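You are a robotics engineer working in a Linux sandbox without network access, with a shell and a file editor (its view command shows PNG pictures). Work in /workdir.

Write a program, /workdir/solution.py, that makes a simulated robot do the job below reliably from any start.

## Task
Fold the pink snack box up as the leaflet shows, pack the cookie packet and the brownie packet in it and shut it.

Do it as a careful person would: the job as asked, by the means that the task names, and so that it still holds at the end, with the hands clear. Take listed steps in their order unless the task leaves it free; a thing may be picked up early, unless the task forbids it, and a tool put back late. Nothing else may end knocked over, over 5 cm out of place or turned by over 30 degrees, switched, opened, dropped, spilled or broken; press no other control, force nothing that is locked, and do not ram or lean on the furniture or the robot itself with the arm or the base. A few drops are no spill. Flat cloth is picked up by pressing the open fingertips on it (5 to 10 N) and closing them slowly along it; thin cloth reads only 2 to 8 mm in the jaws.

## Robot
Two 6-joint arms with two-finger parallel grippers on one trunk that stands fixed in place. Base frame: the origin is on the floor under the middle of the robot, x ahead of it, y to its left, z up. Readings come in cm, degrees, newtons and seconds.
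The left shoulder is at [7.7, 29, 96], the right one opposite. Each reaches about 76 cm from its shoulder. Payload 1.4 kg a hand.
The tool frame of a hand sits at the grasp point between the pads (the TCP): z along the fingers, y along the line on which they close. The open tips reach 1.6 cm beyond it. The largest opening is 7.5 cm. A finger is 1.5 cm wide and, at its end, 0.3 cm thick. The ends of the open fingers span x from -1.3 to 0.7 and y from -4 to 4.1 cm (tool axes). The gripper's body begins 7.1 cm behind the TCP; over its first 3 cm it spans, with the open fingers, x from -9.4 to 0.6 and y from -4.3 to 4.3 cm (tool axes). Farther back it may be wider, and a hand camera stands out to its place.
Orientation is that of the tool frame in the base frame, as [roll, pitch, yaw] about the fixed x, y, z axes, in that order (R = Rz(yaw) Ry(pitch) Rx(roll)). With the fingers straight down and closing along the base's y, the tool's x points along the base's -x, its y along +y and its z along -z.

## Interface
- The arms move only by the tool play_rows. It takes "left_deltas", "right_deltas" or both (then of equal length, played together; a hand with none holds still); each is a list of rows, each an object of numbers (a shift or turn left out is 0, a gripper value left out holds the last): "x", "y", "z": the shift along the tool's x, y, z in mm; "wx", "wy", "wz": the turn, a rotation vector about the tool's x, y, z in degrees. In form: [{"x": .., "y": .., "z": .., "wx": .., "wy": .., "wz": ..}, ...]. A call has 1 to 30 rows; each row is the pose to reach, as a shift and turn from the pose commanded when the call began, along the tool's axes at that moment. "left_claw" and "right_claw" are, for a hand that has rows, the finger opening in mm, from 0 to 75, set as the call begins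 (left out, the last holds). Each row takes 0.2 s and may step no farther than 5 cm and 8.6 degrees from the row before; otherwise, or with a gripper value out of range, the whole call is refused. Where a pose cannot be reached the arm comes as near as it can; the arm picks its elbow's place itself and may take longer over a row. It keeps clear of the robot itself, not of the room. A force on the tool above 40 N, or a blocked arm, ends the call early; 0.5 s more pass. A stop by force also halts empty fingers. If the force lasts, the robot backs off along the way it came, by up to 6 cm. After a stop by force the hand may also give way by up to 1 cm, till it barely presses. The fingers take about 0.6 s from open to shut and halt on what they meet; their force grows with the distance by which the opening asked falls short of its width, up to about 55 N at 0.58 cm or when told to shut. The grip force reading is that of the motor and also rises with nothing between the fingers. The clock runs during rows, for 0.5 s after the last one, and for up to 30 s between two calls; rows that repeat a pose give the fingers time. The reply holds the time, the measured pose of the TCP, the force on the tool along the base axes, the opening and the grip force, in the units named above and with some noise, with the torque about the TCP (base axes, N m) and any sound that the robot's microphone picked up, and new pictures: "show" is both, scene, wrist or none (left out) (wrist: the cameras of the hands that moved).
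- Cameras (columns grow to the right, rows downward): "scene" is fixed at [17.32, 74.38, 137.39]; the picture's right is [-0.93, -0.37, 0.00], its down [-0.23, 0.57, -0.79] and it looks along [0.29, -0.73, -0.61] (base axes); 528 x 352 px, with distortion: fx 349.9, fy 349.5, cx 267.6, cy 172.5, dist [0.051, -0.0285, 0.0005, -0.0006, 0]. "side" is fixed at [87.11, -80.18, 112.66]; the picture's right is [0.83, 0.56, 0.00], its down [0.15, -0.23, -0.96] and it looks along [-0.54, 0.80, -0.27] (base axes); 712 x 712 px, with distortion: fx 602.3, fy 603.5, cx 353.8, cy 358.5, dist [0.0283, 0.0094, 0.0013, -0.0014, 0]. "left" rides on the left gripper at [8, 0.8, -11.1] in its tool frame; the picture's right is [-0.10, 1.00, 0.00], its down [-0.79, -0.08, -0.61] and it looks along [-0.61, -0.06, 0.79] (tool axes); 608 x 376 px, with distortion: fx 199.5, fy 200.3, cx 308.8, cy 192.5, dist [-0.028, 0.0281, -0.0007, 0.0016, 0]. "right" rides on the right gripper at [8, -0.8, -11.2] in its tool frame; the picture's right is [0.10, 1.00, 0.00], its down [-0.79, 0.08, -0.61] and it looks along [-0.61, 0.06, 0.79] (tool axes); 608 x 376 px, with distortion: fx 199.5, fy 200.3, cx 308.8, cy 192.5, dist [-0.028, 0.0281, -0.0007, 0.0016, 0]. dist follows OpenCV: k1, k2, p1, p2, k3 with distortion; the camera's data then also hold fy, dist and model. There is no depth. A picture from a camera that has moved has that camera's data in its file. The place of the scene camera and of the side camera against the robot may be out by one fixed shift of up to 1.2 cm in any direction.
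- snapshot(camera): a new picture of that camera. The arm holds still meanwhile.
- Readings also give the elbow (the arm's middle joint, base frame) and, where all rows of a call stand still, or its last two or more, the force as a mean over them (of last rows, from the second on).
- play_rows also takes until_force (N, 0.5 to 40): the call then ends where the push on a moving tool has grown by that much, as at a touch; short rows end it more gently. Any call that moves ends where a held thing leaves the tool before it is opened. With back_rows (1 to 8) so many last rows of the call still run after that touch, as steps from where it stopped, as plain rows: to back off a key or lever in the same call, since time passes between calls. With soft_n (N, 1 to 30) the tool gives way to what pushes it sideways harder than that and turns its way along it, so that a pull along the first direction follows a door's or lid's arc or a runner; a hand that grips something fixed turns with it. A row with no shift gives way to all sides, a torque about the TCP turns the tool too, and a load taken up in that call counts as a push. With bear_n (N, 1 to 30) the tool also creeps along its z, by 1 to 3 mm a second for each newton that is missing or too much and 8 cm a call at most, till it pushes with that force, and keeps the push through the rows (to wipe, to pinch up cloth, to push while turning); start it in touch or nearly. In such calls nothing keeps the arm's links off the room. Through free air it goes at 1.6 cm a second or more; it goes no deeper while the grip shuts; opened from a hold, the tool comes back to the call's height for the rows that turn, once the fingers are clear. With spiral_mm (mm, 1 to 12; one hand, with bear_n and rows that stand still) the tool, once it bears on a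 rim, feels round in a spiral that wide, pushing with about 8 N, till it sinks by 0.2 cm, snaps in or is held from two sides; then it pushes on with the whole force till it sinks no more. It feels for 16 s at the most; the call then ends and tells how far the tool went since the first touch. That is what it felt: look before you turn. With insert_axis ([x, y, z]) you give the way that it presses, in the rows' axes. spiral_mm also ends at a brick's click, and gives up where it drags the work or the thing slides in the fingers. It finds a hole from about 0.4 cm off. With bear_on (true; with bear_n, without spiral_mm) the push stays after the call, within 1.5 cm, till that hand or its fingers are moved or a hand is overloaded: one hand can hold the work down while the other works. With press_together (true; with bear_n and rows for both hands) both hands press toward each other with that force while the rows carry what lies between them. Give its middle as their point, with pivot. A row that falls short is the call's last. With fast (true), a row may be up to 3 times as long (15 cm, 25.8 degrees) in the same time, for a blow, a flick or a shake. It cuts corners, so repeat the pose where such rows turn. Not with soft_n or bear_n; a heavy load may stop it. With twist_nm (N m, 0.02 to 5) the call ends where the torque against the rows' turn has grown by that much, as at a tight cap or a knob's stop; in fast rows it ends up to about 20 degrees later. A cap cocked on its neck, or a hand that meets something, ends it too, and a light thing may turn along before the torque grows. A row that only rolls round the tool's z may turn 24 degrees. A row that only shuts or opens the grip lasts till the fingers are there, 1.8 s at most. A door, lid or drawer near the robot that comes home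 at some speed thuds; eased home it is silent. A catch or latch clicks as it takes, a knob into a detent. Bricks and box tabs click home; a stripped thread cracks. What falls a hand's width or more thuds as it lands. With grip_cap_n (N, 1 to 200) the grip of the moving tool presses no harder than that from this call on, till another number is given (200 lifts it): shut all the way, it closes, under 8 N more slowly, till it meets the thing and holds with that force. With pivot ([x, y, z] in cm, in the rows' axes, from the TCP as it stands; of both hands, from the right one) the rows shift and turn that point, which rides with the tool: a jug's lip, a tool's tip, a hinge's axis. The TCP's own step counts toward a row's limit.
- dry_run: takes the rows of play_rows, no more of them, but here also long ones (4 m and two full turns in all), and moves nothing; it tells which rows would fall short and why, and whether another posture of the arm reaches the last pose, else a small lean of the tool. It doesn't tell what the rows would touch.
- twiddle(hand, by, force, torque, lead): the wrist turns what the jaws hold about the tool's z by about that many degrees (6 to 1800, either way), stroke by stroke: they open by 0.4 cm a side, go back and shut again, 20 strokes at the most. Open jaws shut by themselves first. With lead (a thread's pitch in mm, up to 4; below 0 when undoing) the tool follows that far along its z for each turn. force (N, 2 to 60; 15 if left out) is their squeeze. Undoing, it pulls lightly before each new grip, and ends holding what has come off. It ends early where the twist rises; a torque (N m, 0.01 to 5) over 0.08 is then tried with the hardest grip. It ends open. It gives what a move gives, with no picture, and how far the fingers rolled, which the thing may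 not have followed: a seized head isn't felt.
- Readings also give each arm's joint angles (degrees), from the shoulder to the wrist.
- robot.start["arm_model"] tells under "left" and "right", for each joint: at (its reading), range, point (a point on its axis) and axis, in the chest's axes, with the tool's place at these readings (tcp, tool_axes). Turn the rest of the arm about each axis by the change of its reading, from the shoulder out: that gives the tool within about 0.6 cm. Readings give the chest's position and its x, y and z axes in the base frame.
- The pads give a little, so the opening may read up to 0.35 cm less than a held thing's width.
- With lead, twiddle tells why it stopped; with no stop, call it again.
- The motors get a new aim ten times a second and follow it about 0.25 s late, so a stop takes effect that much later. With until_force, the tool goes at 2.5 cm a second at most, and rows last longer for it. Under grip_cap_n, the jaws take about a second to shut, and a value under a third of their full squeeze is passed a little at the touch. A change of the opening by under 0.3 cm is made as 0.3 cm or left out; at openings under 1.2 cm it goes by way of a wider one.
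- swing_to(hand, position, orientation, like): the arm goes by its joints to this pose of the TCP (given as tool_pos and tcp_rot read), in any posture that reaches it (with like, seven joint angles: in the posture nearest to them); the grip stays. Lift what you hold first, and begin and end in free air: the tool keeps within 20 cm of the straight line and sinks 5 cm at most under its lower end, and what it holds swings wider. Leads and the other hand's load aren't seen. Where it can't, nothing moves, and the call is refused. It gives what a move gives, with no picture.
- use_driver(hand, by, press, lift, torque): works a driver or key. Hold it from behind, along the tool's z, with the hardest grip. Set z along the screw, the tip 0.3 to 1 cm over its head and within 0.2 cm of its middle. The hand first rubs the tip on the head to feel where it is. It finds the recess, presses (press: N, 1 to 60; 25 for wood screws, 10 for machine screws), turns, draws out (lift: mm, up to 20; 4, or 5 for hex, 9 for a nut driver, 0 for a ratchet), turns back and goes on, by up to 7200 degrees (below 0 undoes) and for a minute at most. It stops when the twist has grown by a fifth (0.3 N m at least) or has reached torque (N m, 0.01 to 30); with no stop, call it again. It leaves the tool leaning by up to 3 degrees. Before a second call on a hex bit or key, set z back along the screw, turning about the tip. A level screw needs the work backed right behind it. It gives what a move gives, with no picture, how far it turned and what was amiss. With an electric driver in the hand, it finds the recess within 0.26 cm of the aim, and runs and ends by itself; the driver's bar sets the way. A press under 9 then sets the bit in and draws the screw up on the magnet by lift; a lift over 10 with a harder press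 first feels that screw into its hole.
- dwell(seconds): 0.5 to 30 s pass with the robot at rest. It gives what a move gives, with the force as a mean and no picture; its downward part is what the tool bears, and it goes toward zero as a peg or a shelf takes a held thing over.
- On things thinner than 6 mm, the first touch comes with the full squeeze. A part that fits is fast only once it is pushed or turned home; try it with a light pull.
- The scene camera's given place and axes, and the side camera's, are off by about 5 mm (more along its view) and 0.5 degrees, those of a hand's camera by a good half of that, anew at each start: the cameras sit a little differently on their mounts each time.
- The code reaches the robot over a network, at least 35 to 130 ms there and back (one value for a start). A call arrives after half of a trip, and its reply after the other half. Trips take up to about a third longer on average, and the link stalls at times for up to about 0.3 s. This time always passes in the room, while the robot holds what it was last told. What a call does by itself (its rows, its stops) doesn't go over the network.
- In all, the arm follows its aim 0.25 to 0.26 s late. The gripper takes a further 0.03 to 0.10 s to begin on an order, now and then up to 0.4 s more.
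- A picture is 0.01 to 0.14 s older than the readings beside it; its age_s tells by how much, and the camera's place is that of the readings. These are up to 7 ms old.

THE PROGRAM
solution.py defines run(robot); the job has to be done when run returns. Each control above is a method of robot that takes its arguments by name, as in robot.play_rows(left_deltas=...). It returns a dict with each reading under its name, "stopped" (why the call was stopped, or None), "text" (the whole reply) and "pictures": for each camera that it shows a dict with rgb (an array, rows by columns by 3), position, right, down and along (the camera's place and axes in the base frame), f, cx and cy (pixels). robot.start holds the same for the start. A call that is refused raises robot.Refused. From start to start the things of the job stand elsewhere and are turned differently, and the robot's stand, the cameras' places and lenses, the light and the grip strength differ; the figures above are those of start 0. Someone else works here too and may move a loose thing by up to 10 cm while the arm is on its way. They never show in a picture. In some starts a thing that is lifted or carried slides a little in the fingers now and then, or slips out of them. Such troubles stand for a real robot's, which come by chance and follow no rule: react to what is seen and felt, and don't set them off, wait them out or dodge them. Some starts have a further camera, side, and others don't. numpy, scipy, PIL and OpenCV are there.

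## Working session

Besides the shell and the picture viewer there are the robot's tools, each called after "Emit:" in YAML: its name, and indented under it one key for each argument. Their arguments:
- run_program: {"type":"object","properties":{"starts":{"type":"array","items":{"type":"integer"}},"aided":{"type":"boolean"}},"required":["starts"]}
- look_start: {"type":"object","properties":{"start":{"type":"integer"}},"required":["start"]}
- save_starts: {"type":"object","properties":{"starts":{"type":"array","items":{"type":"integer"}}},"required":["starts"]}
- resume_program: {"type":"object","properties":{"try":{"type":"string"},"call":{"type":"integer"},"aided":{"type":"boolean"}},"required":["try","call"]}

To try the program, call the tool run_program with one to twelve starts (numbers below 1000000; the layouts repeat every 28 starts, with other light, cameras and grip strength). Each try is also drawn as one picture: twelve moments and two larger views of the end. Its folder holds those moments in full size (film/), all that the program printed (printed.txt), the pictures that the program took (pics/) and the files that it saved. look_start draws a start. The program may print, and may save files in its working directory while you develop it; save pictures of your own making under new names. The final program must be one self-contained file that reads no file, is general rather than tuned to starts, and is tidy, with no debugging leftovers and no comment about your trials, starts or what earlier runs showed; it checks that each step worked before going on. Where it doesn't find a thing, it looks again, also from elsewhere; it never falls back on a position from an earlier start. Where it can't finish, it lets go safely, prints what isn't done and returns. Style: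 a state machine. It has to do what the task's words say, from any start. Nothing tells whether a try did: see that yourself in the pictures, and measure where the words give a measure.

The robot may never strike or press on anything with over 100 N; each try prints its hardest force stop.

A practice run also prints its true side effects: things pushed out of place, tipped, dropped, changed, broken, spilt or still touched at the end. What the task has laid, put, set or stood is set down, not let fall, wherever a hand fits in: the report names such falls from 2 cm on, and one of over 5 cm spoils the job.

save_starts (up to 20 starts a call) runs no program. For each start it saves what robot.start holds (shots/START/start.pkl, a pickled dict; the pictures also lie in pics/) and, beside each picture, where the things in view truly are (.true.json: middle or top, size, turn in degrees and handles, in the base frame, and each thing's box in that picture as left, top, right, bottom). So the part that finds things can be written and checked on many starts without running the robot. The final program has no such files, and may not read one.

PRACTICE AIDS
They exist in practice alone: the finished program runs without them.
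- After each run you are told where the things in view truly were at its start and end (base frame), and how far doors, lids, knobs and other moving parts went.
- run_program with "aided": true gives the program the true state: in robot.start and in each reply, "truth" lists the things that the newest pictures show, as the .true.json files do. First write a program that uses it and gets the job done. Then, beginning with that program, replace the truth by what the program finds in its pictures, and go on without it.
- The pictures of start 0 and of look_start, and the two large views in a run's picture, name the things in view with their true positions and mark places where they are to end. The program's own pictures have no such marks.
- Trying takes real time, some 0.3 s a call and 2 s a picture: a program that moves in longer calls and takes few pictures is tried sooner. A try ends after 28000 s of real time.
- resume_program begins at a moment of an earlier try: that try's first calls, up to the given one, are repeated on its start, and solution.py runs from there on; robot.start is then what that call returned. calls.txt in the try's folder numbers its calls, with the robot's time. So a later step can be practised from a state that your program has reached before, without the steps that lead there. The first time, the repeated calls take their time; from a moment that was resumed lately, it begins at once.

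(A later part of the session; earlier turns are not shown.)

```bash
cd /workdir && sed -n 560,1072p src/job.py
```

```text
        rest = self.world.angle('front')
        rig.move({'right': scoop(rest, 1.0)}, speed=5)
        rig.move({'right': [scoop(a, 0, 3.0) for a in span(rest, 65, 5)]}, speed=3)
        brief(rig, 'right', 'scooped')  #D
        if not self.shut_on('right', 'front'):
            return None
        rig.move({'right': top})
        self.unpress('left')
        self.world.expect(3.0, front=90)
        self.world.loosen(0.4, 1.5)
        self.look('left', 'right')
        return 'fold_ears'

    # ------------------------------------------------------------ ears and side walls
    def shift_box(self, holder):
        """Slide the held box to where the other hand works best."""
        self.park(OTHER[holder])
        way = self.way_to((44, 0, -90))
        print('shift to', way[-1])  #D
        self.hold(holder, 0)
        self.carry([self.imagine(place) for place in way], speed=7)
        self.hold(holder)
        self.world.loosen(0.5, 2)
        self.look(holder)

    def fold_ear(self, side, ear, top, seconds):
        """Sweep an ear round far beyond square, so that it springs back to square."""
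        rig, s = self.rig, SIGN[ear[-1]]
        push = Push((ear,), (s * 12.8, 8.3 * (1 if 'b' in ear else -1)), lambda a: self.imagine(**{ear: a}), 1.2, sway=(81, 92))
        first = self.world.angle(ear) - 15
        steps = self.pusher(side, push, span(first, top, 45))
        rig.travel(side, steps(first, first)[0].back(ENTRY), 0)
        self.look(side)
        rig.move({side: steps(first, first)[0]}, speed=6)
        rig.move({side: steps(first, top)}, speed=6, turn=40)
        brief(rig, side, 'swept')  #D
        self.wait(seconds)
        rig.move({side: steps(top, 70)}, speed=7, turn=40)
        self.world.expect(8.0, **{ear: 92})
        if 'b' in ear:
            self.world.expect(6.0, back=72)
        self.world.loosen(0.3, 1)
        self.survey(side, (ear,))
        brief(rig, side, 'rest')  #D

    def fold_ears(self):
        """While one hand holds the front wall, the other folds in the two ears on its side."""
        holder = next(iter(self.grips))
        side = OTHER[holder]
        if holder == 'right':
            self.shift_box(holder)
        for ear in ('ear_b', 'ear_f'):
            self.fold_ear(side, ear + side[0].upper(), 158, 4)
            if self.world.angle(ear + side[0].upper()) < 78:
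                return None
        return 'hand_over' if side == 'left' else 'square_back'

    def hand_over(self):
        G = self.plan_grip('left', 'front', (-3, -4, -5), [self.world.x, self.rolled(1)], PINCH_OPENING)
        if not self.take('left', 'front', G):
            return None
        self.hold('right', 0)
        self.let_go('right')
        self.hold('left')
        return 'fold_ears'

    def square_back(self):
        """Folding the ears leaves the back wall leaning out; push it upright again."""
        rig, first = self.rig, self.world.angle('back') - 6
        lean = Push(('lid', 'wingR'), (6.0, 17.5), lambda a: self.imagine(back=a, lid=0), ramp((80, 95), (0.4, 1.0)))
        push = self.pusher('right', lean, (first, 95))
        start = push(first, first)[0]
        rig.travel('right', start.back(ENTRY), 0)
        rig.move({'right': start}, speed=8)
        rig.move({'right': push(first, 95)}, speed=6, rest=5)
        brief(rig, 'right', 'squared')  #D
        rig.move({'right': push(95, 76)}, speed=4)
        brief(rig, 'right', 'left')  #D
        self.world.expect(2.5, back=86, lid=1)
        return 'fold_side'

    def rolled(self, s):
        """The box rolled about its other side's crease, so that the flap on this side is off the table."""
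        other = {'outer' + ('L' if s > 0 else 'R'): ROLL} if self.world.angle('outer' + ('L' if s > 0 else 'R')) < 45 else {}
        return self.imagine(tip=(0, -s * ROLL, HALF_X * sin(ROLL)), **other)

    def bent(self, name, angle):
        """The estimate with this flap bent so far; an inner wall shares the bend with its wall's top."""
        if name.startswith('inner'):
            top = min(0.75 * angle, 25 + 0.4 * angle, 65)
            return self.imagine(**{'outer' + name[-1]: 90, 'top' + name[-1]: top, name: angle - top})
        return self.imagine(**{name: angle})

    def roll_axes(self, roll, lean):
        """The tool axes that straddle a flap's crease, in the frame of the panel that carries it."""
        k = NAMES.index(roll.flap)
        along, out = np.abs(AXIS[k]), -cross(AXIS[k], UP)
        return rot(AXIS[k], -lean) @ aim(sin(roll.tilt) * along - cos(roll.tilt) * out, roll.camera * along)

    def rolling(self, roll, angle, force=0.0):
        """The step and opening at which one fingertip bends a flap so far while the other is behind its wall."""
        k, frames = NAMES.index(roll.flap), self.world.frames(self.bent(roll.flap, angle))
        inner = roll.flap.startswith('inner')
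        wall, flap = frames[NAMES.index('outer' + roll.flap[-1] if inner else 'lid')], frames[k]
        point = PIVOT[k] + roll.place * np.abs(AXIS[k]) - (3.8 if inner else 3.0) * cross(AXIS[k], UP)
        tip = apply(flap, point - (CARD / 2 + 0.45 * max(cos(angle), 0)) * UP)
        opening = max(apply(inv(wall), tip)[2], 0) + np.interp(angle, (100, 140, 180), (1.0, 0.3, 0.05))
        R = self.roll_axes(roll, np.interp(angle, (0, 80), (roll.lean, 0)))
        at = np.array([0, np.sign(R[2, 1]) * opening / 2, 1.6])
        return placed(tip, wall[:3, :3] @ R, at, force * flap[:3, 2]), opening

    def roll_poses(self, roll):
        return [(*self.rolling(roll, a, 3.5), self.world.frames(self.bent(roll.flap, a))) for a in (0, 50, 110, 175)]

    def roll_over(self, side, roll, force, lift=0.0):
        """Roll a flap over its crease and squeeze it against its wall."""
        rig = self.rig
        for a, b in zip(ROLL_KEYS, ROLL_KEYS[1:]):
            step, opening = self.rolling(roll, b, force)
            rig.insist({side: step}, claws={side: opening}, speed=4, rest=0)
            brief(rig, side, f'roll {b}')  #D
        rig.insist({side: self.rolling(roll, 180)[0].moved(lift * UP)}, claws={side: 0}, speed=1.5, rest=3, grip_cap_n=20)
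        brief(rig, side, 'shut')  #D

    def fold_side(self):
        """Push a side flap upright, roll its inner wall over the ears and squeeze it home."""
        rig, holder = self.rig, next(iter(self.grips))
        side = OTHER[holder]
        s, S = SIDE[side], side[0].upper()
        outer, inner = 'outer' + S, 'inner' + S
        flap = Push((inner,), (s * 18.4, 0), lambda a: self.imagine(**{outer: a}), 1.4)

        def raising(roll, lean, a, loaded=False):
            R = rot((0, -s, 0), 90) @ self.roll_axes(roll, np.interp(a, (20, 90), (lean, roll.lean)))
            return self.push_step(flap._replace(point=(s * 18.4, roll.place)), a, R, loaded)
        options = []
        for tilt, v, lean in itertools.product((22, 30, 38), (0, -1), (50, 40, 32)):
            roll = Roll(inner, v, tilt, -1, 22)
            poses = self.roll_poses(roll) + [(raising(roll, lean, a).T, 0, self.frames(**{outer: a})) for a in (20, 55)]
            options.append((tilt / 100 - 0.1 * v + (50 - lean) / 40, poses, (roll, lean)))
        (roll, lean), _ = self.choose(side, options)
        print('side', roll, lean)  #D
        under = lambda: raising(roll, lean, 20)
        rig.travel(side, under().moved(self.level() @ (s * 3.5, 0, 0)).back(4), 0)
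        self.look(side)
        flat = self.world.x.copy()
        self.hold(holder, 0)
        start = under()
        self.carry([self.rolled(s)])
        rig.move({side: [start.moved(self.level() @ (s * 3.5, 0, 0)), start]}, speed=5)
        brief(rig, side, 'under')  #D
        self.carry([flat])
        self.hold(holder, 8)
        rig.move({side: [raising(roll, lean, a, True) for a in span(20, 88, 7)]}, speed=6)
        brief(rig, side, 'outer')  #D
        if REAL and _last.get('B', 90) < 76: return None  #D
        rig.clicks = 0
        self.roll_over(side, roll, 3.3, 0.7)
        self.world.suppose(self.bent(inner, 180))
        self.grips[side] = outer
        self.home = rig.arms[side].goal.pushing(ORIGIN)
        return 'lock_side'

    def lock_side(self):
        """Squeeze the inner wall home and draw it down, so that its tabs click into their slots."""
        rig, (holder, side) = self.rig, self.grips
        home, S = self.home, side[0].upper()

        def squeeze(path, force, opening=0):
            rig.insist({side: path}, claws={side: opening}, speed=2, rest=3, grip_cap_n=force)
            brief(rig, side, f'lock {force}')  #D
        for attempt, (grip, pull) in enumerate(((6, 11), (10, 16), (4, 9))):
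            if attempt:
                squeeze(home.moved(-0.9 * UP), 25)
                squeeze(home, 25, 1.8)
            if rig.clicks < 2:
                squeeze(home, 200 if rig.arms[side].opening > 1.1 else 25)
            if rig.clicks < 2:
                squeeze([home.pushing(-3 * UP), home.moved(-0.7 * UP).pushing(-pull * UP)], grip)
            if rig.clicks >= 2:
                break
        squeeze(home.moved(-0.7 * UP), 30)
        if rig.clicks < 2:
            return None
        squeeze(home.moved(-0.5 * UP), 200, 2.6)
        self.world.expect(0.2, **{n + S: angle for n, angle in LOCKED.items()})
        self.world.expect(2.0 if side == 'right' else 0.2, front=88.5, back=88.5)
        self.world.loosen(0.4, 1.5)
        if side == 'left':
            self.let_go(side, back=7)
        else:
            squeeze(home, 200)
        self.hold(holder, 0)
        self.let_go(holder, back=7)
        if side == 'left':
            return 'take_snack'
        self.hold(side)
        return 'fold_side'

    # ------------------------------------------------------------ packing
    def mind_snacks(self, *others):
        """Keep the arms clear of the packets, but for these."""
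        self.rig.things = np.vstack([NO_BALLS] + [carried(T, SNACK_BALLS) for n, T in self.snacks.items() if n not in others])

    def in_box(self, name):
        return inv(self.world.box()) @ self.snacks[name]

    def packed(self, name):
        """Whether this packet lies in one half of the box."""
        T = self.in_box(name)
        return 1.9 < abs(T[0, 3]) < 5.8 and abs(T[1, 3]) < 2.5 and abs(T[1, 1]) > 0.92

    def lying(self, T):
        """This pose of a packet at the height of what it lies on."""
        x, y, _ = np.abs(apply(inv(self.world.box()), T[:3, 3]))
        on_board = (complex(*T[:2, 3]) - self.board[0]) / self.board[1]
        floor = CARD if x < HALF_X and y < HALF_Y else BOARD * (abs(on_board.real) < 8.5 and abs(on_board.imag) < 7)
        return pose(T[:3, :3], (*T[:2, 3], self.world.x[World.TABLE] + floor + SNACK_MIDDLE))

    def spot(self, name, view):
        """Seek a packet in this view near where it was last seen; tells whether it shows."""
        T, share = self.world.locate([view], name, self.snacks[name], 17, 0.34, range(-90, 90, 12))
        if share > 0.3:
            T, share = self.world.locate([view], name, self.lying(T), 8.5, 0.15, range(-9, 10, 3))
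            self.snacks[name] = T
        spotted(self, name, view, T, share)  #D
        return share > 0.3

    def find_snack(self, name):
        """Look for a packet all over the table, with the fixed camera and then from above with the hands'."""
        table = pose(None, (48, -5, self.world.x[World.TABLE] + SNACK_MIDDLE))
        for camera, point in (('scene', None), ('right', (45, -15)), ('left', (42, 15)), ('right', (55, -35)), ('right', (32, -5))):
            self.park(*(side for side in BASE if side != camera))
            if point:
                self.vantage(camera, np.array([(*point, table[2, 3])]))
            T, share = self.world.locate([self.rig.view(camera)], name, table, 42, 0.45, range(0, 180, 12))
            if share > 0.3:
                self.snacks[name] = self.lying(T)
                return True
        return False

    def plan_snack(self, name):
        """The hand, its pose on this packet and in the box, with which the packet is easiest to pack."""
        frames, box, plans = self.world.frames(), self.world.box(), []
        halves = [-np.sign(self.in_box(n)[0, 3]) for n in SNACKS if n != name and self.packed(n)] or (1, -1)
        self.mind_snacks(*SNACKS)
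        for side in BASE:
            options = []
            for half, end, tilt, roll in itertools.product(halves, (0, 180), (30, 37, 44), (0, -8, 8)):
                G = placed(ORIGIN, aim((0, sin(tilt), -cos(tilt)), (0, -1, 0)), PAD).T
                grip = pose(rot(UP, end) @ rot((0, 1, 0), roll)) @ G
                slot = pose(rot((0, 1, 0), -9 * half), (3.25 * half, 0.3, CARD + SNACK_MIDDLE + 0.45))
                poses = [(pose(None, rise * UP) @ T, opening, frames) for rise in (0, 7)
                         for T, opening in ((self.snacks[name] @ grip, 7.0), (box @ slot @ G, 5.4))]
                options.append((abs(roll) / 10 + tilt / 100 + 0.4 * (side == 'left'), poses, (side, grip, G, slot)))
            plans.append(self.choose(side, options, arm_balls(OTHER[side], PARK[OTHER[side]], 7.5)))
        self.mind_snacks(name)
        return min(plans, key=lambda plan: plan[1])[0]

    def take_snack(self):
        """Take the next packet gently across its width, looking for it on the way down."""
        if all(map(self.packed, SNACKS)):
            return 'fold_tuck'
        rig, name = self.rig, next(n for n in SNACKS if not self.packed(n))
        side, grip, G, slot = self.plan_snack(name)
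        arm, above = rig.arms[side], lambda height: Step(self.snacks[name] @ grip, at=PAD).moved(height * UP)
        self.park(OTHER[side])
        for height, allowed in ((7.0, 3.0), (3.0, 1.2)):
            rig.travel(side, above(height), 7.5)
            before = self.snacks[name]
            if not self.spot(name, rig.view(side)):
                return 'take_snack' if self.find_snack(name) else None
            if np.abs(apply(before, SNACK_BALLS[:, :3]) - apply(self.snacks[name], SNACK_BALLS[:, :3])).max() > allowed:
                return 'take_snack'
        rig.move({side: above(2.6)}, speed=4)
        rig.settle(side, 0.15)
        rig.move({side: above(0)}, speed=4)
        brief(rig, side, 'down')  #D
        rig.move({}, claws={side: 0}, rest=5, grip_cap_n=SNACK_GRIP)
        brief(rig, side, 'grip')  #D
        if arm.opening < 4 or arm.opening > 6:
            rig.insist({}, claws={side: 7.5}, grip_cap_n=200)
        rig.insist({side: above(7)}, speed=6)
        arm.load = carried(inv(G), SNACK_BALLS)
        self.cargo = side, name, G, slot
        return 'put_snack'

    def put_snack(self):
        """Carry the packet into its half of the box and set it down."""
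        rig, (side, name, G, slot) = self.rig, self.cargo
        arm, above = rig.arms[side], lambda height: Step(self.world.box() @ slot @ G, at=PAD).moved(height * UP)
        if 4 < arm.opening < 6:
            rig.travel(side, above(6.5))
        if 4 < arm.opening < 6:
            self.world.loosen(0.2, 0.7)
            self.look(side)
            held = arm.pose() @ inv(G)
            seen, share = self.world.locate(self.views, name, held, 9, 0.15, (0,))
            spotted(self, name, self.views[0], seen, share)  #D
            slid = (inv(held) @ seen)[1, 3] * (share > 0.35)
            print('slid', slid)  #D
            G = pose(None, (0, -slid, 0)) @ G
            rig.move({side: above(6)}, speed=4)
            rig.settle(side, 0.15)
            rig.insist({side: above(0)}, speed=4, rest=2)
            brief(rig, side, 'set')  #D
            rig.insist({}, claws={side: arm.opening + 0.8}, rest=3, grip_cap_n=200)
            rig.insist({side: above(7)}, speed=5)
            self.snacks[name] = self.lying(self.world.box() @ pose(None, slot[:3, 3]))
        arm.load = NO_BALLS
        self.world.loosen(0.4, 1.5)
        self.survey(side, ('base',))
        if not (self.spot(name, self.views[0]) or self.find_snack(name)):
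            return None
        for other in SNACKS:
            if other != name and self.packed(other):
                self.spot(other, self.views[0])
        self.mind_snacks(*filter(self.packed, SNACKS))
        return 'take_snack'

    # ------------------------------------------------------------ the lid's flaps
    def through(self, **angles):
        """States that lead from the present one to these angles."""
        end = self.imagine(**angles)
        return [self.world.x + s * (end - self.world.x) for s in span(0, 1, 8 / max(np.abs(end - self.world.x).max(), 8))[1:]]

    def hand_at(self, side, x):
        """The balls of a gripping arm in this state of the box."""
        return arm_balls(side, self.world.frames(x)[NAMES.index(self.grips[side])] @ self.grip_pose(side), 0.3)

    def pinch_poses(self, name, G, states, others):
        k, frames = NAMES.index(name), [self.world.frames(x) for x in states]
        poses = [(F[k] @ G, 0.3, F, other) for F, other in zip(frames, others)]
        return poses[::-1] + [(frames[0][k] @ G @ pose(None, (0, 0, -d)), PINCH_OPENING, frames[0], others[0]) for d in (0, 4)]

    def take_wing(self, side):
        """Take the lid's wing on this side by its faces, so that the hand can bring the lid far down with it."""
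        name, options = 'wing' + side[0].upper(), []
        for last in LID_CARRY:
            states = [self.world.x, self.imagine(**{name: 50}), self.imagine(**{name: WING_BEND})]
            states += [self.imagine(lid=a, tuck=64, wingL=WING_BEND, wingR=WING_BEND) for a in (20, last)]
            others = [self.hand_at(OTHER[side], x) if OTHER[side] in self.grips else FAR_AWAY for x in states]
            for G, _, _, lean in self.pinches(name, (3.7,), (20.0, 20.6), range(30, 67, 6)):
                options.append(((LID_CARRY[0] - last) / 10 + lean / 200, self.pinch_poses(name, G, states, others), (G, last)))
        G, self.bends[side] = self.choose(side, options)[0]
        print('wing', G[:3, 2:].T, G[:3, 0], self.bends[side])  #D
        return self.take(side, name, G)

    def fold_tuck(self):
        """The left hand holds the lid by its wing while the right hand turns the tuck flap over."""
        rig, options = self.rig, []
        self.world.expect(2.5, **{n: self.world.angle(n) for n in ('lid', 'tuck', 'wingL', 'wingR')})
        self.park('right')
        if not self.take_wing('left'):
            return None
        for first, last in itertools.product((30, 20, 10), (0, -8, -15)):
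            states = [self.imagine(lid=first + s * (last - first), tuck=s * TUCK_BEND, wingL=s * WING_EASE) for s in (0, 0.35, 0.7, 1)]
            others, k = [self.hand_at('left', x) for x in states], NAMES.index('wingL')
            cost = max(rig.trouble('left', F[k] @ self.grip_pose('left'), 0.3, F, FAR_AWAY) for F in map(self.world.frames, states))
            for G, _, _, _ in self.pinches('tuck', (3.8,), (-3, 0, 3), range(0, 61, 12)):
                options.append((cost + first / 100 - last / 30, self.pinch_poses('tuck', G, states, others), (G, first, last)))
        G, first, last = self.choose('right', options)[0]
        print('tuck', G[:3, 2:].T, first, last)  #D
        self.carry(self.through(lid=first))
        self.world.expect(3.0, lid=first - 3)
        self.world.loosen(0.4, 1.5)
        if not self.take('right', 'tuck', G):
            return None
        self.carry(self.through(lid=last, tuck=TUCK_BEND, wingL=WING_EASE), speed=8, turn=35)
        self.wait(2)
        self.carry(self.through(lid=first / 2, tuck=SPRING_BACK * TUCK_BEND, wingL=SPRING_BACK * WING_EASE), speed=8, turn=35)
        self.let_go('right')
        self.world.expect(4.0, lid=first / 2, tuck=SPRING_BACK * TUCK_BEND)
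        self.world.loosen(0.8, 2.5)
        self.survey('right', ('wingR', 'outerR', 'front'))
        return 'fold_wings'

    def fold_wings(self):
        """Both hands turn the wings square and bring the lid down by them, till the side walls keep them so."""
        if not self.take_wing('right'):
            return None
        last = min(self.bends.values())
        self.carry(self.through(lid=8, wingL=WING_BEND, wingR=WING_BEND), speed=8, turn=35)
        self.carry(self.through(lid=last))
        self.wait(4)
        self.let_go('right')
        self.let_go('left')
        brief(self.rig, 'left', 'free')  #D
        self.world.suppose(self.closing(last - 10, self.world.angle('tuck')))
        self.world.expect(5.0, lid=last - 10)
        self.world.loosen(0.5, 2)
        self.survey('left', ('front', 'outerL', 'wingL'), [self.imagine(lid=18, wingL=55, wingR=55)])
        return 'tuck_in' if self.world.angle('lid') > 26 else None

    # ------------------------------------------------------------ closing
    def hold_ridge(self, states, force):
        """Hold the box down by the top of its left wall, with the fingers leaning away from the lid."""
        frames, options = [self.world.frames(x) for x in states], []
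        for v, lean, tilt, camera in itertools.product((-2, 0), (32, 40, 48), (-15, 0, 15, 30), (-1, 1)):
            R = rot((1, 0, 0), tilt) @ aim((sin(lean), 0, -cos(lean)), (0, camera, 0))
            step = self.step((-8.7, v, WALL + CARD), R, lowest(R))
            options.append((lean / 30 + abs(tilt) / 40, [(step.moved(0.2 * UP).pushing(-force * UP), 0, F) for F in frames], step))
        step = self.choose('left', options)[0]
        held = inv(self.world.box()) @ step.T
        self.rig.travel('left', step.moved(2.5 * UP), 0)
        self.look('left')
        self.press('left', Step(self.world.box() @ held, at=step.at), force, 1.2)

    def closing(self, lid, tuck):
        """The box with its lid so far shut; the side walls push the wings in on the way."""
        wings = {n: np.interp(lid, (18, 25, 45), (55, 82, 88)) for n in ('wingL', 'wingR')}
        return self.imagine(lid=lid, tuck=tuck, **wings)

    def check_lid(self, lid, tuck):
        """See from the side how far the lid is shut, and go on from there."""
        rest = max(self.world.angle('tuck') if lid < 80 else 0, 65)
        others = [self.closing(a, b) for a, b in ((90, 90), (72, 90), (72, rest), (50, rest), (25, rest), (5, rest))]
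        self.world.suppose(self.closing(lid, tuck))
        self.world.expect(5.0, lid=lid, tuck=tuck)
        self.world.expect(3.0, wingL=self.world.angle('wingL'), wingR=self.world.angle('wingR'))
        self.world.loosen(0.3, 1.5)
        self.survey('right', ('tuck', 'wingR', 'front'), others)
        lid, tuck = self.world.angle('lid'), self.world.angle('tuck')
        print('lid seen', round(lid), round(tuck))  #D
        return 'finish' if lid > 86 else 'tuck_in'

    def straddle(self, R, place, lid, tuck, opening, force=0.0):
        """The step with the near fingertip on the tuck flap and the far one over the lid, which it follows."""
        frames, R = self.world.frames(self.closing(lid, tuck)), self.level() @ R
        flap, top = frames[NAMES.index('tuck')], frames[NAMES.index('lid')]
        near = -np.sign(R[:, 1] @ self.level()[:, 1])
        at = (0.7 * np.clip(R[:, 0] @ flap[:3, 2] / 0.15, -1, 1), near * opening / 2, 1.6)
        return placed(apply(flap, (place, 23.45 + TUCK_TOUCH, 0)), R, np.array(at), force * flap[:3, 2] + np.interp(lid, (48, 58), (0, 2.8)) * top[:3, 2] * (force > 0))

    def tuck_in(self):
        """Lead the tuck flap in behind the front wall with one finger and press the lid home with the other."""
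        rig, lid, tuck = self.rig, self.world.angle('lid'), self.world.angle('tuck')
        start = min(lid, 54)
        way = [(lid, tuck - 25, 0), (lid, tuck, 0)] + [(a, b, 0.07 * (b - tuck + 7)) for a, b in (
            ((lid + start) / 2 + 1, 85), (start + 3, 104), (58, TUCK_LEAD), (68, TUCK_LEAD), (76, TUCK_LEAD - 5))]
        self.hold_ridge([self.closing(a, tuck) for a in (lid, 60, 85)], 14)

        def pressing(R, place, angle, force):
            frames, R = self.world.frames(self.closing(angle, 90)), self.level() @ R
            top, far = frames[NAMES.index('lid')], np.sign(R[:, 1] @ self.level()[:, 1])
            at = (0.7 * np.clip(R[:, 0] @ top[:3, 2] / 0.15, -1, 1), far * PRESS_OPENING / 2, 1.6)
            return placed(apply(top, (place, 23.45 - TUCK_TOUCH, 0)), R, np.array(at), force * top[:3, 2])
        options = []
        for dip, lean, camera, place in itertools.product((58, 66, 50), (0, 12, 24), (-1, 1), (0.5, 3)):
            R = rot((1, 0, 0), 90 - dip) @ aim((-sin(lean), 0, -cos(lean)), (camera, 0, 0))
            poses = [(self.straddle(R, place, a, b, LEAD_OPENING, f), LEAD_OPENING, self.world.frames(self.closing(a, b))) for a, b, f in way[::2]]
            poses.append((pressing(R, place, 90, 5), PRESS_OPENING, self.world.frames(self.closing(90, 90))))
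            options.append((abs(dip - 58) / 25 + lean / 40 + place / 20, poses, (R, place)))
        R, place = self.choose('right', options)[0]
        print('lead', R[:, 2], R[:, 0], place)  #D
        lead = lambda a, b, force: self.straddle(R, place, a, b, LEAD_OPENING, force)
        rig.travel('right', lead(*way[0]).back(2), LEAD_OPENING)
        self.look('right')
        rig.move({'right': lead(*way[0])}, speed=4)
        rig.settle('right', 0.15)
        for w in way[1:]:  #D
            rig.move({'right': lead(*w)}, speed=3)  #D
            brief(rig, 'right', f'lead {w[0]:.0f} {w[1]:.0f} miss {self.level().T @ rig.miss("right")}')  #D
        rig.insist({'right': pressing(R, place, 78, 2.5)}, claws={'right': PRESS_OPENING}, speed=3)
        brief(rig, 'right', 'opened')  #D
        for a, f in ((85, 3.5), (92, 6)):  #D
            rig.insist({'right': pressing(R, place, a, f)}, speed=3)  #D
            brief(rig, 'right', f'lid {a}')  #D
        self.wait(5)
        rig.move({'right': [pressing(R, place, a, 0) for a in (88, 70)]}, speed=4)
        self.wait(1)
        brief(rig, 'right', 'off')  #D
        state = self.check_lid(89, 90)
        return state if state == 'finish' else None  #D
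        return state

    def finish(self):
        self.unpress('left')
        self.park('left', 'right')
        self.wait(10)  #D
        return None


LID_CARRY = (46, 42, 38, 34)
TUCK_LEAD = 115.0
TUCK_TOUCH = 2.5
LEAD_OPENING = 3.4
PRESS_OPENING = 5.5
EAR_OPENING = 5.0
PINCH_OPENING = 2.6
SCOOP_OPENING = 4.5
SAG = 4.0
ENTRY = 5.0
LIFT_TIP = 17.0
LOW_TIP = 8.0
BACK_BEND = 172.0
FORK_BEND = 118.0
PROP_TIP = 11.0
ROLL = 10.0
WING_BEND = 95.0
WING_EASE = 65.0
TUCK_BEND = 108.0
SPRING_BACK = 0.59
SNACK_GRIP = 4.0
PAD = np.array([0.0, 0.0, 1.1])
LOCKED = {'outer': 90, 'top': 84, 'inner': 96, 'ear_f': 90, 'ear_b': 90}
SIGN = {'R': 1, 'L': -1}
SIDE = {'right': 1, 'left': -1}
FAR_AWAY = np.array([[0.0, 0.0, 0.0, 1.0]])
PARK = {'left': pose(aim(heading(0, 80), heading(0, 170)), (31, 42, 97)),
        'right': pose(aim(heading(15, 80), heading(15, 170)), (31, -26, 97))}
PUSH_AXES = hands(range(0, 360, 22), (12, 25, 40, 55), 30) + hands(range(0, 360, 45), (70,), 30)
ROLL_KEYS = (0, 25, 50, 75, 100, 122, 140)
```

```bash
cd /workdir && cat src/see.py
```

```text
# ---------------------------------------------------------------- seeing
class View:
    """One picture with its lens, and the images that edges are sought in."""

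    def __init__(self, name, picture):
        self.name, self.rgb = name, np.ascontiguousarray(picture['rgb'][..., :3])
        self.f = np.array([picture['f'], picture.get('fy', picture['f'])])
        self.c = np.array([picture['cx'], picture['cy']])
        self.dist = np.array(picture.get('dist', np.zeros(5)), float)
        axes = np.column_stack([picture['right'], picture['down'], picture['along']])
        self.given = pose(Rotation.from_matrix(axes).as_matrix(), picture['position'])
        self.size = np.array(self.rgb.shape[1::-1])
        im = cv2.GaussianBlur(self.rgb.astype(np.float32), (0, 0), 0.7)
        self.red = im[..., 0] - im[..., 1]
        self.light = np.log(im[..., 0] + im[..., 1] + im[..., 2] + 15)
        self.colours = colour_masks(im, name in BASE)
        self.pink = self.colours['box']
        self.nudge = np.zeros(6)
        self.joints = None
        self.balls = np.zeros((0, 4))

    def project(self, T, X):
        P = (X - T[:3, 3]) @ T[:3, :3]
        z = np.maximum(P[..., 2], 0.2)
        x, y = P[..., 0] / z, P[..., 1] / z
        k1, k2, p1, p2, k3 = self.dist
        r = np.minimum(x * x + y * y, 4.0)
        s = 1 + r * (k1 + r * (k2 + r * k3))
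        u = np.stack([x * s + 2 * p1 * x * y + p2 * (r + 2 * x * x), y * s + p1 * (r + 2 * y * y) + 2 * p2 * x * y], -1)
        return np.where(P[..., 2:] > 0.2, u * self.f + self.c, -1e4)

    def slopes(self, T, X):
        """How the pixels move with the points: n x 2 x 3."""
        u = self.project(T, X)
        return np.stack([(self.project(T, X + 0.01 * e) - u) * 100 for e in np.eye(3)], -1)

    def rays(self, T, pixels):
        K = np.array([[self.f[0], 0, self.c[0]], [0, self.f[1], self.c[1]], [0, 0, 1]])
        x = cv2.undistortPoints(np.asarray(pixels, float).reshape(-1, 1, 2), K, self.dist).reshape(-1, 2)
        return np.c_[x, np.ones(len(x))] @ T[:3, :3].T

    def within(self, u, margin=3):
        return ((u > margin) & (u < self.size - 1 - margin)).all(-1)

    def fingertip(self, near):
        """The pixel of a dark fingertip that stands out clearly against the card near this one, or None."""
        corner = np.round(near).astype(int) - (14, 14)
        patch = self.rgb[corner[1]:corner[1] + 30, corner[0]:corner[0] + 29, 0].astype(np.float32)
        dark, bright = np.percentile(patch, (3, 80))
        mask = cv2.resize(patch, None, fx=4, fy=4, interpolation=cv2.INTER_CUBIC) < (dark + bright) / 2
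        labels = cv2.connectedComponents(mask.astype(np.uint8))[1]
        label = np.bincount(labels[-12, 36:80], minlength=2)[1:].argmax() + 1
        ys, xs = np.nonzero(labels == label)
        if bright < 2 * dark or len(ys) < 300 or not 12 < ys.min() < 90:
            return None
        top, wedge = ys < ys.min() + 8, ys < ys.min() + 20
        tip = corner + (np.array([xs[top].mean(), ys.min()]) + 0.5) / 4 - 0.5
        around = sample(self.pink, (tip + np.array([(-5, 0), (-3, -3), (0, -4), (3, -3), (5, 0)]))[None])
        return tip if np.ptp(xs[top]) < 28 and np.ptp(xs[wedge]) < 44 and around.min() > 0.5 else None


def hidden(balls, eye, X):
    """Which points lie behind these balls."""
    d, c = X - eye, balls[:, :3] - eye
    length = np.linalg.norm(d, axis=1, keepdims=True)
    along = (d / length) @ c.T
    across = (c * c).sum(1) - along ** 2
    reach = balls[:, 3] * 1.15 + 0.25
    return ((along > 3.0) & (along < length + 0.5 * reach) & (across < reach ** 2)).any(1)


def sample(image, u):
    u = np.clip(u, -5, 5000).astype(np.float32)
    return cv2.remap(image, u[..., 0], u[..., 1], cv2.INTER_LINEAR, borderMode=cv2.BORDER_REPLICATE)


def colour_masks(im, near):
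    """Where the card and the two wrappers show; from afar their print and their surroundings blur into them."""
    r, g, b = im[..., 0] + 1, im[..., 1] + 1, im[..., 2] + 1
    dim, red = (40, 0.43) if near else (70, 0.58)
    masks = {'box': (r > dim) & (g < 0.88 * r) & (g > 0.42 * r) & (b > 0.85 * g) & (b < 1.03 * r),
             'cookie': (r > 1.4 * dim) & (g > 0.66 * r) & (g < 1.1 * r) & (b < 0.62 * g),
             'brownie': (r > dim) & (g < red * r) & (b < 0.92 * red * r) & (b > 0.68 * g - 4) & (b < 1.1 * g + 4)}
    return {name: mask.astype(np.float32) for name, mask in masks.items()}


def match(evidence, outlines, cell, turns):
    """The share of a shape that the evidence fills at its best place, that place and the shape's turn there."""
    half, best = math.ceil(np.linalg.norm(np.vstack(outlines), axis=1).max() / cell) + 5, (-1.0, None, None)
    for turn in turns:
        shape = np.zeros((2 * half + 1,) * 2, np.uint8)
        for outline in outlines:
            cv2.fillPoly(shape, [np.round((outline @ rot(UP, -turn)[:2, :2] / cell + half) * 8).astype(np.int32)], 1, shift=3)
        around = cv2.dilate(shape, np.ones((9, 9), np.uint8)) - shape
        score = sum(cv2.filter2D(image, -1, kernel.astype(np.float32) / shape.sum(), borderType=cv2.BORDER_CONSTANT)
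                    for image, kernel in ((evidence, shape), (-np.maximum(evidence, 0), around)))
        _, share, _, place = cv2.minMaxLoc(cv2.GaussianBlur(score, (0, 0), 1.2))
        if share > best[0]:
            best = share, (np.array(place) - len(evidence) // 2) * cell, turn
    return best


def shifted(T, x):
    return T @ pose(from_turn(x[:3]), x[3:6])


# Points on the panels' rims as a view shows them. gap: the table lies behind; band: width of the cut edge in pixels.
Rim = collections.namedtuple('Rim', 'point panel pixel normal gap band weight')


class World:
    """What is known of the box and of the cameras' and joints' errors, as one Gaussian estimate."""
    OFFSET = {'left': slice(0, 6), 'right': slice(6, 12)}
    MOUNT = {'left': slice(12, 18), 'right': slice(18, 24), 'scene': slice(24, 30), 'side': slice(30, 36)}
    TABLE, PLACE, TIP, FOLD = 36, slice(37, 40), slice(40, 43), slice(43, 43 + len(HINGES))
    SIZE = 43 + len(HINGES)
    NUDGE = np.array([0.3, 0.3, 0.3, 0.15, 0.15, 0.15])

    def __init__(self, start):
        self.x = np.zeros(self.SIZE)
        self.x[self.TABLE] = 76.0
        spread = ([1.5, 1.5, 2, 3, 3, 3] * 2 + [0.4, 0.4, 0.4, 0.25, 0.25, 0.25] * 2 + [0.5, 0.5, 0.5, 0.8, 0.8, 1.0] * 2
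                  + [0.5, 50, 50, 90, 0.01, 0.01, 0.01] + [0.01] * len(HINGES))
        self.P = np.diag(np.square(spread))
        self.lens = {s: inv(read_pose(start, s)) @ View(s, start['pictures'][s]).given for s in BASE}

    def box(self, x=None):
        x = self.x if x is None else x
        (px, py, yaw), (a, b, lift) = x[self.PLACE], x[self.TIP]
        return pose(rot(UP, yaw) @ from_turn([a, b, 0]), [px, py, x[self.TABLE] + lift])

    def frames(self, x=None):
        x = self.x if x is None else x
        return panel_frames(self.box(x), x[self.FOLD])

    def index(self, name):
        return self.FOLD.start + HINGES.index(name)

    def angle(self, name):
        return float(self.x[self.index(name)])

    def doubt(self, name):
        return math.sqrt(self.P[self.index(name), self.index(name)])

    def forget(self, i, value, spread):
        self.x[i] = value
        self.P[i, :] = self.P[:, i] = 0
        self.P[i, i] = spread ** 2

    def expect(self, spread=10.0, **angles):
        for name, value in angles.items():
            self.forget(self.index(name), value, spread)

    def suppose(self, x, toward=None):
        """Take this state of the box, which may also lie some way toward another."""
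        self.x[self.PLACE.start:] = x[self.PLACE.start:]
        if toward is not None:
            self.P = self.P + np.outer(toward - x, toward - x)

    def level(self):
        """The box stands flat on the table."""
        for i in range(self.TIP.start, self.TIP.stop):
            self.forget(i, 0, 0.01)

    def loosen(self, shift=0.5, turn=2.0, tip=0.0):
        i = np.arange(self.PLACE.start, self.TIP.stop)
        self.P[i, i] += np.square([shift, shift, turn, tip, tip, tip / 6])

    def camera(self, view, x=None, nudge=None):
        x = self.x if x is None else x
        T = view.given
        if view.name in BASE:
            T = forward(view.name, view.joints + x[self.OFFSET[view.name]])[0] @ self.lens[view.name]
        return shifted(shifted(T, x[self.MOUNT[view.name]]), view.nudge if nudge is None else nudge)

    def rim(self, view, T, frames, angles):
        """The rim points that this view should show."""
        eye, F = T[:3, 3], frames[RIM_PANEL]
        X = np.einsum('nij,nj->ni', F[:, :3, :3], RIM_POINT) + F[:, :3, 3]
        N, Z = np.einsum('nij,nj->ni', F[:, :3, :3], RIM_NORMAL), F[:, :3, 2]
        along, depth = np.cross(Z, N), np.linalg.norm(X - eye, axis=1, keepdims=True)
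        sight = (X - eye) / depth
        facing = (Z * sight).sum(1)
        out = np.cross(along, sight) * np.sign(facing)[:, None]
        spread = np.linalg.norm(out, axis=1, keepdims=True)
        out /= np.maximum(spread, 1e-6)
        crease = RIM_JOINED >= 0
        behind = (np.einsum('nij,nj->ni', frames[RIM_JOINED][:, :3, :3], RIM_NORMAL) * out).sum(1) < 0
        outline = np.where(crease, behind & (np.abs(angles[RIM_JOINED - 1]) > 25), True)
        to_face = np.where(crease[:, None], out, -Z * np.sign(facing)[:, None]) * CARD / 2
        pixel = depth / view.f[0] * np.maximum(sight @ T[:3, 2], 0.3)[:, None] ** 1.5
        band = np.maximum(-2 * (to_face * out).sum(1), 0) / pixel[:, 0]
        keep = view.within(view.project(T, X)) & (spread[:, 0] > 0.3) & outline & ((np.abs(facing) > 0.08) | (band > 1.2))
        i = np.nonzero(keep)[0]
        i = i[~hidden(view.balls, eye, X[i])]
        face, step = X[i] + to_face[i], out[i] * pixel[i]
        near = 1 - 0.45 / np.maximum(np.abs(facing[i]), 0.3) / depth[i, 0]
        free = first_hit(frames, eye, face - 0.5 * step)[1] > near
        backed = first_hit(frames, eye, face - 2.5 * step)[0] >= 0
        beyond, far = first_hit(frames, eye, face + (2.5 + band[i, None]) * step)
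        gap = (beyond < 0) | (RIM_SLOT[i] & (beyond == 0))
        free &= backed & (gap | ((far - 1) * depth[i, 0] > 0.7))
        i, gap = i[free], gap[free]
        band = np.where(gap | (band[i] < 1.2), 0, band[i])
        X = X[i] + to_face[i] * (band == 0)[:, None]
        u = view.project(T, X)
        t = view.project(T, X + 0.05 * along[i]) - u
        length = np.linalg.norm(t, axis=1)
        n = np.c_[t[:, 1], -t[:, 0]] / length[:, None]
        n *= np.sign(((view.project(T, X + 0.05 * out[i]) - u) * n).sum(1))[:, None]
        sure = gap | (band > 0)
        return Rim(X, RIM_PANEL[i], u, n, gap, band, np.minimum(1.0, length * 9 / 5) * np.where(sure, 1.0, 0.4))

    @staticmethod
    def seek(view, rim, reach):
        """Along each normal, the offset of the likeliest edge within its reach, and whether there is one."""
        most = int(np.ceil(reach.max())) + 3
        s = np.arange(-most, most + 0.1, 0.5)
        n = rim.normal[:, None]
        Q = rim.pixel[:, None] + n * s[None, :, None]
        t, aside = n[..., ::-1] * (-1.3, 1.3), n * (rim.band[:, None, None] / 2 + 1.2)
        smooth = lambda im, Q: (sample(im, Q) + sample(im, Q + t) + sample(im, Q - t)) / 3
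        red, light = smooth(view.red, Q), smooth(view.light, Q)
        pink = sample(view.pink, Q) * view.within(Q, 1)
        s, middle = s[5:-5], Q[:, 5:-5]
        level = np.maximum(red[:, :-10], 25)
        cut = (red[:, 3:-7] - red[:, 7:-3]) / level * (red[:, 10:] < 0.6 * level) * view.within(Q[:, 10:], 1)
        shade = np.abs(light[:, 3:-7] - light[:, 7:-3]) * pink[:, 10:]
        strength = np.where(rim.gap[:, None], cut / 0.22, shade / 0.035) * pink[:, :-10]
        sides = np.minimum(smooth(view.red, middle - aside), smooth(view.red, middle + aside))
        strength = np.where(rim.band[:, None] > 0, (sides - red[:, 5:-5]) / np.maximum(sides, 20) / 0.18, strength)
        score = np.minimum(strength, 2.0 + 0.1 * strength) * np.exp(-0.7 * (s / reach[:, None]) ** 2)
        peak = np.zeros_like(strength, bool)
        peak[:, 1:-1] = (strength[:, 1:-1] >= strength[:, :-2]) & (strength[:, 1:-1] > strength[:, 2:])
        score *= peak & (np.abs(s) <= reach[:, None]) & (strength > 1)
        k = np.clip(score.argmax(1), 1, len(s) - 2)
        i = np.arange(len(k))
        a, b, c = strength[i, k - 1], strength[i, k], strength[i, k + 1]
        return s[k] + 0.5 * np.clip(0.5 * (a - c) / np.minimum(a - 2 * b + c, -1e-6), -0.5, 0.5), score[i, k] > 0

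    def jacobian(self, view, x, nudge, X, panel, frames):
        """How points on the panels move, as the camera sees it, with the estimate and the view's own nudge."""
        J = np.zeros((len(X), 3, self.SIZE + 6))
        T, B = self.camera(view, x, nudge), frames[0]
        own = list(range(self.SIZE)[self.MOUNT[view.name]]) + list(range(self.SIZE, self.SIZE + 6))
        if view.name in BASE:
            own += list(range(self.SIZE)[self.OFFSET[view.name]])
        for j in own:
            y = np.r_[x, nudge]
            y[j] += 0.01
            J[:, :, j] = (apply(T @ inv(self.camera(view, y[:-6], y[-6:])), X) - X) * 100
        for j in range(self.TABLE, self.FOLD.start):
            y = x.copy()
            y[j] += 0.01
            J[:, :, j] = (apply(self.box(y) @ inv(B), X) - X) * 100
        for k in range(1, len(NAMES)):
            moved = CARRIES[k, panel]
            axis, pivot = frames[k][:3, :3] @ AXIS[k], apply(frames[k], PIVOT[k])
            J[moved, :, self.FOLD.start + k - 1] = np.cross(axis, X[moved] - pivot) * math.pi / 180
        return J

    def fit(self, views, rounds=9, guess=None):
        """Bring the estimate to the edges in these views. Gives it, its covariance and how well it agrees."""
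        m = self.SIZE
        mean = np.r_[self.x, np.zeros(6 * len(views))]
        P = np.zeros((len(mean),) * 2)
        P[:m, :m] = self.P
        P[m:, m:] = np.diag(np.concatenate([(self.NUDGE * (1 if v.name in BASE else 0.05)) ** 2 for v in views]))
        prior, y, C = np.linalg.inv(P), mean.copy(), P
        if guess is not None:
            y[:m] = guess
        for turn in range(rounds):
            H, g = prior.copy(), prior @ (mean - y)
            frames = self.frames(y[:m])
            seen, agreed = np.zeros(len(NAMES)), np.zeros(len(NAMES))
            for k, view in enumerate(views):
                cols = np.r_[:m, m + 6 * k:m + 6 * k + 6]
                T = self.camera(view, y[:m], y[cols[-6:]])
                rim = self.rim(view, T, frames, y[self.FOLD])
                if len(rim.point) < 3:
                    continue
                J = self.jacobian(view, y[:m], y[cols[-6:]], rim.point, rim.panel, frames)
                J = np.einsum('ni,nij,njk->nk', rim.normal, view.slopes(T, rim.point), J)
                spread = np.sqrt(np.maximum(((J @ P[np.ix_(cols, cols)]) * J).sum(1), 0))
                reach = np.clip(2.5 * np.minimum(spread, 14) * 0.62 ** turn, 2.5, 35)
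                d, found = self.seek(view, rim, reach)
                w = found * rim.weight / np.maximum(1.0, reach / 3) ** 2 / (1 + (d / np.maximum(0.9, reach / 2.5)) ** 2)
                H[np.ix_(cols, cols)] += J.T @ (J * w[:, None])
                g[cols] += J.T @ (w * d)
                np.add.at(seen, rim.panel, rim.weight)
                np.add.at(agreed, rim.panel, rim.weight * found * (np.abs(d) < 1.6))
            C = np.linalg.inv(H)
            y = y + C @ g
        return {'x': y[:m], 'P': (C[:m, :m] + C[:m, :m].T) / 2, 'nudges': y[m:].reshape(-1, 6), 'seen': seen,
                'agreed': agreed, 'share': agreed.sum() / max(seen.sum(), 1.0)}

    def agreement(self, views, nudges, x):
        """How many more of the rim points show where this estimate has them than don't."""
        frames, score = self.frames(x), 0.0
        for view, nudge in zip(views, nudges):
            rim = self.rim(view, self.camera(view, x, nudge), frames, x[self.FOLD])
            if len(rim.point):
                d, found = self.seek(view, rim, np.full(len(rim.point), 4.0))
                score += (rim.weight * (1.5 * found * np.exp(-(d / 3) ** 2) - 0.5)).sum()
        return score

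    def search(self, views):
        """A fit, for which each fold that is in doubt is also tried at angles far from the expected one."""
        fit = self.fit(views)
        for name in [n for n in HINGES if self.doubt(n) > 3.5]:
            i, x, scores = self.index(name), fit['x'].copy(), {}
            for x[i] in np.arange(max(self.x[i] - 6 * self.doubt(name), -4), self.x[i] + 6 * self.doubt(name), 3.0):
                scores[x[i]] = self.agreement(views, fit['nudges'], x)
            best = max(scores, key=scores.get)
            if abs(best - fit['x'][i]) > 3 and scores[best] > self.agreement(views, fit['nudges'], fit['x']) + 2:
                self.forget(i, best, 3.5)
                fit = self.fit(views)
        fit['score'] = self.agreement(views, fit['nudges'], fit['x'])
        return fit

    def recognise(self, views, otherwise):
        """The best fit that starts from the estimate or one of these other states; if it is poor, from farther off."""
        x, P = self.x, self.P

        def attempt(state, loose=False, lost=False):
            self.x, self.P = x.copy(), P.copy()
            self.suppose(state)
            if lost:
                self.x = self.hunt(views)
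            if loose:
                self.loosen(1.5, 5)
                self.expect(8.0, **{n: self.angle(n) for n in HINGES if self.doubt(n) > 0.3})
            return self.search(views)
        score = operator.itemgetter('score')
        fit = max((attempt(state) for state in (x, *otherwise)), key=score)
        for enough, states, lost in ((0.7, [fit['x']], False), (0.62, (x, *otherwise), True)):
            if fit['share'] < enough:
                again = max((attempt(state, True, lost) for state in states), key=score)
                fit = again if again['score'] > fit['score'] + 8 else fit
        self.x, self.P = x, P
        return fit

    def accept(self, fit, views):
        self.x, self.P = fit['x'], fit['P']
        for view, nudge in zip(views, fit['nudges']):
            view.nudge = nudge

    def locate(self, views, name, plane, reach, cell, turns):
        """The pose on this plane at which the flat blank or a packet shows best, and the share of it that shows."""
        xs = cell * np.arange(-round(reach / cell), round(reach / cell) + 1)
        X = apply(plane, np.stack(np.broadcast_arrays(xs, xs[:, None], 0.0), -1))
        votes, voters, points = np.zeros(X.shape[:2], np.float32), 0, X.reshape(-1, 3)
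        for view in views:
            T = self.camera(view)
            u = view.project(T, X)
            shown = (sample(view.colours[name], u) > 0.5) & view.within(u, 1)
            shown = cv2.morphologyEx(shown.astype(np.uint8), cv2.MORPH_CLOSE, np.ones((round(0.6 / cell) * 2 + 1,) * 2)) > 0
            covered = hidden(view.balls, T[:3, 3], points)
            if name != 'box':
                covered |= first_hit(self.frames(), T[:3, 3], points)[1] < 0.99
            seen = view.within(u, 1) & ~covered.reshape(shown.shape)
            votes += np.where(shown, 1, -0.5 * seen)
            voters = voters + (shown | seen)
        share, place, turn = match((votes / np.maximum(voters, 1)).astype(np.float32),
                                   OUTLINE if name == 'box' else [SNACK_OUTLINE], cell, turns)
        return plane @ pose(rot(UP, turn), (*place, 0)), share

    def hunt(self, views, reach=12, turn=44):
        """The estimate with the box shifted and turned so that it covers the most pink in these views."""
        F = (inv(pose(rot(UP, self.x[self.PLACE][2]), (*self.x[self.PLACE][:2], 0))) @ self.frames())[FACE_PANEL]
        X = np.einsum('nij,nj->ni', F[:, :3, :3], FACE_POINT) + F[:, :3, 3]
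        evidence, x = [], self.x.copy()
        for view in views:
            T = self.camera(view)
            pixels = np.stack(np.meshgrid(*(np.arange(4, n, 8) for n in view.size)), -1)
            covered = hidden(view.balls, T[:3, 3], T[:3, 3] + 70 * view.rays(T, pixels)).reshape(pixels.shape[:2])
            covered = cv2.resize(covered.astype(np.float32), tuple(view.size.tolist()))
            evidence.append((view, T, cv2.GaussianBlur(view.pink - (1 - view.pink) * (1 - covered), (0, 0), 2)))
        for shift, twist in ((reach, turn), (reach / 5, turn / 4)):
            places = x[self.PLACE] + grid(*[np.linspace(-shift, shift, 13)] * 2, np.linspace(-twist, twist, 9))
            P = (X @ (1, 1j, 0)) * np.exp(1j * np.radians(places[:, 2:])) + (places[:, :2] @ (1, 1j))[:, None]
            P, score = np.stack(np.broadcast_arrays(P.real, P.imag, X[:, 2]), -1), 0
            for view, T, image in evidence:
                u = view.project(T, P)
                score = score + (sample(image, u) * view.within(u, 1)).mean(1)
            x[self.PLACE] = places[(score - 0.02 * np.abs((places - x[self.PLACE]) / (reach, reach, turn)).sum(1)).argmax()]
        return x

    def fit_tips(self, view, opening):
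        """Correct a hand camera's mount by where its own fingertips show against the card."""
        side, count = view.name, 0
        cols = np.arange(self.SIZE)[self.MOUNT[side]]
        for sign in ((-1, 1) if opening > 1 else (0,)):
            X = np.array([[0.72, sign * (opening / 2 + 0.14), 1.6]])
            at = lambda m: view.project(shifted(self.lens[side], m), X)[0]
            u = at(self.x[cols])
            found = view.fingertip(u)
            if found is None:
                continue
            J = np.zeros((2, self.SIZE))
            J[:, cols] = np.array([(at(self.x[cols] + 0.01 * e) - u) * 100 for e in np.eye(6)]).T
            weight = np.linalg.inv(J @ self.P @ J.T + np.eye(2) * 0.5 ** 2)
            if (found - u) @ weight @ (found - u) > 12:
                continue
            K = self.P @ J.T @ weight
            self.x = self.x + K @ (found - u)
            self.P = self.P - K @ J @ self.P
            count += 1
        return count
```

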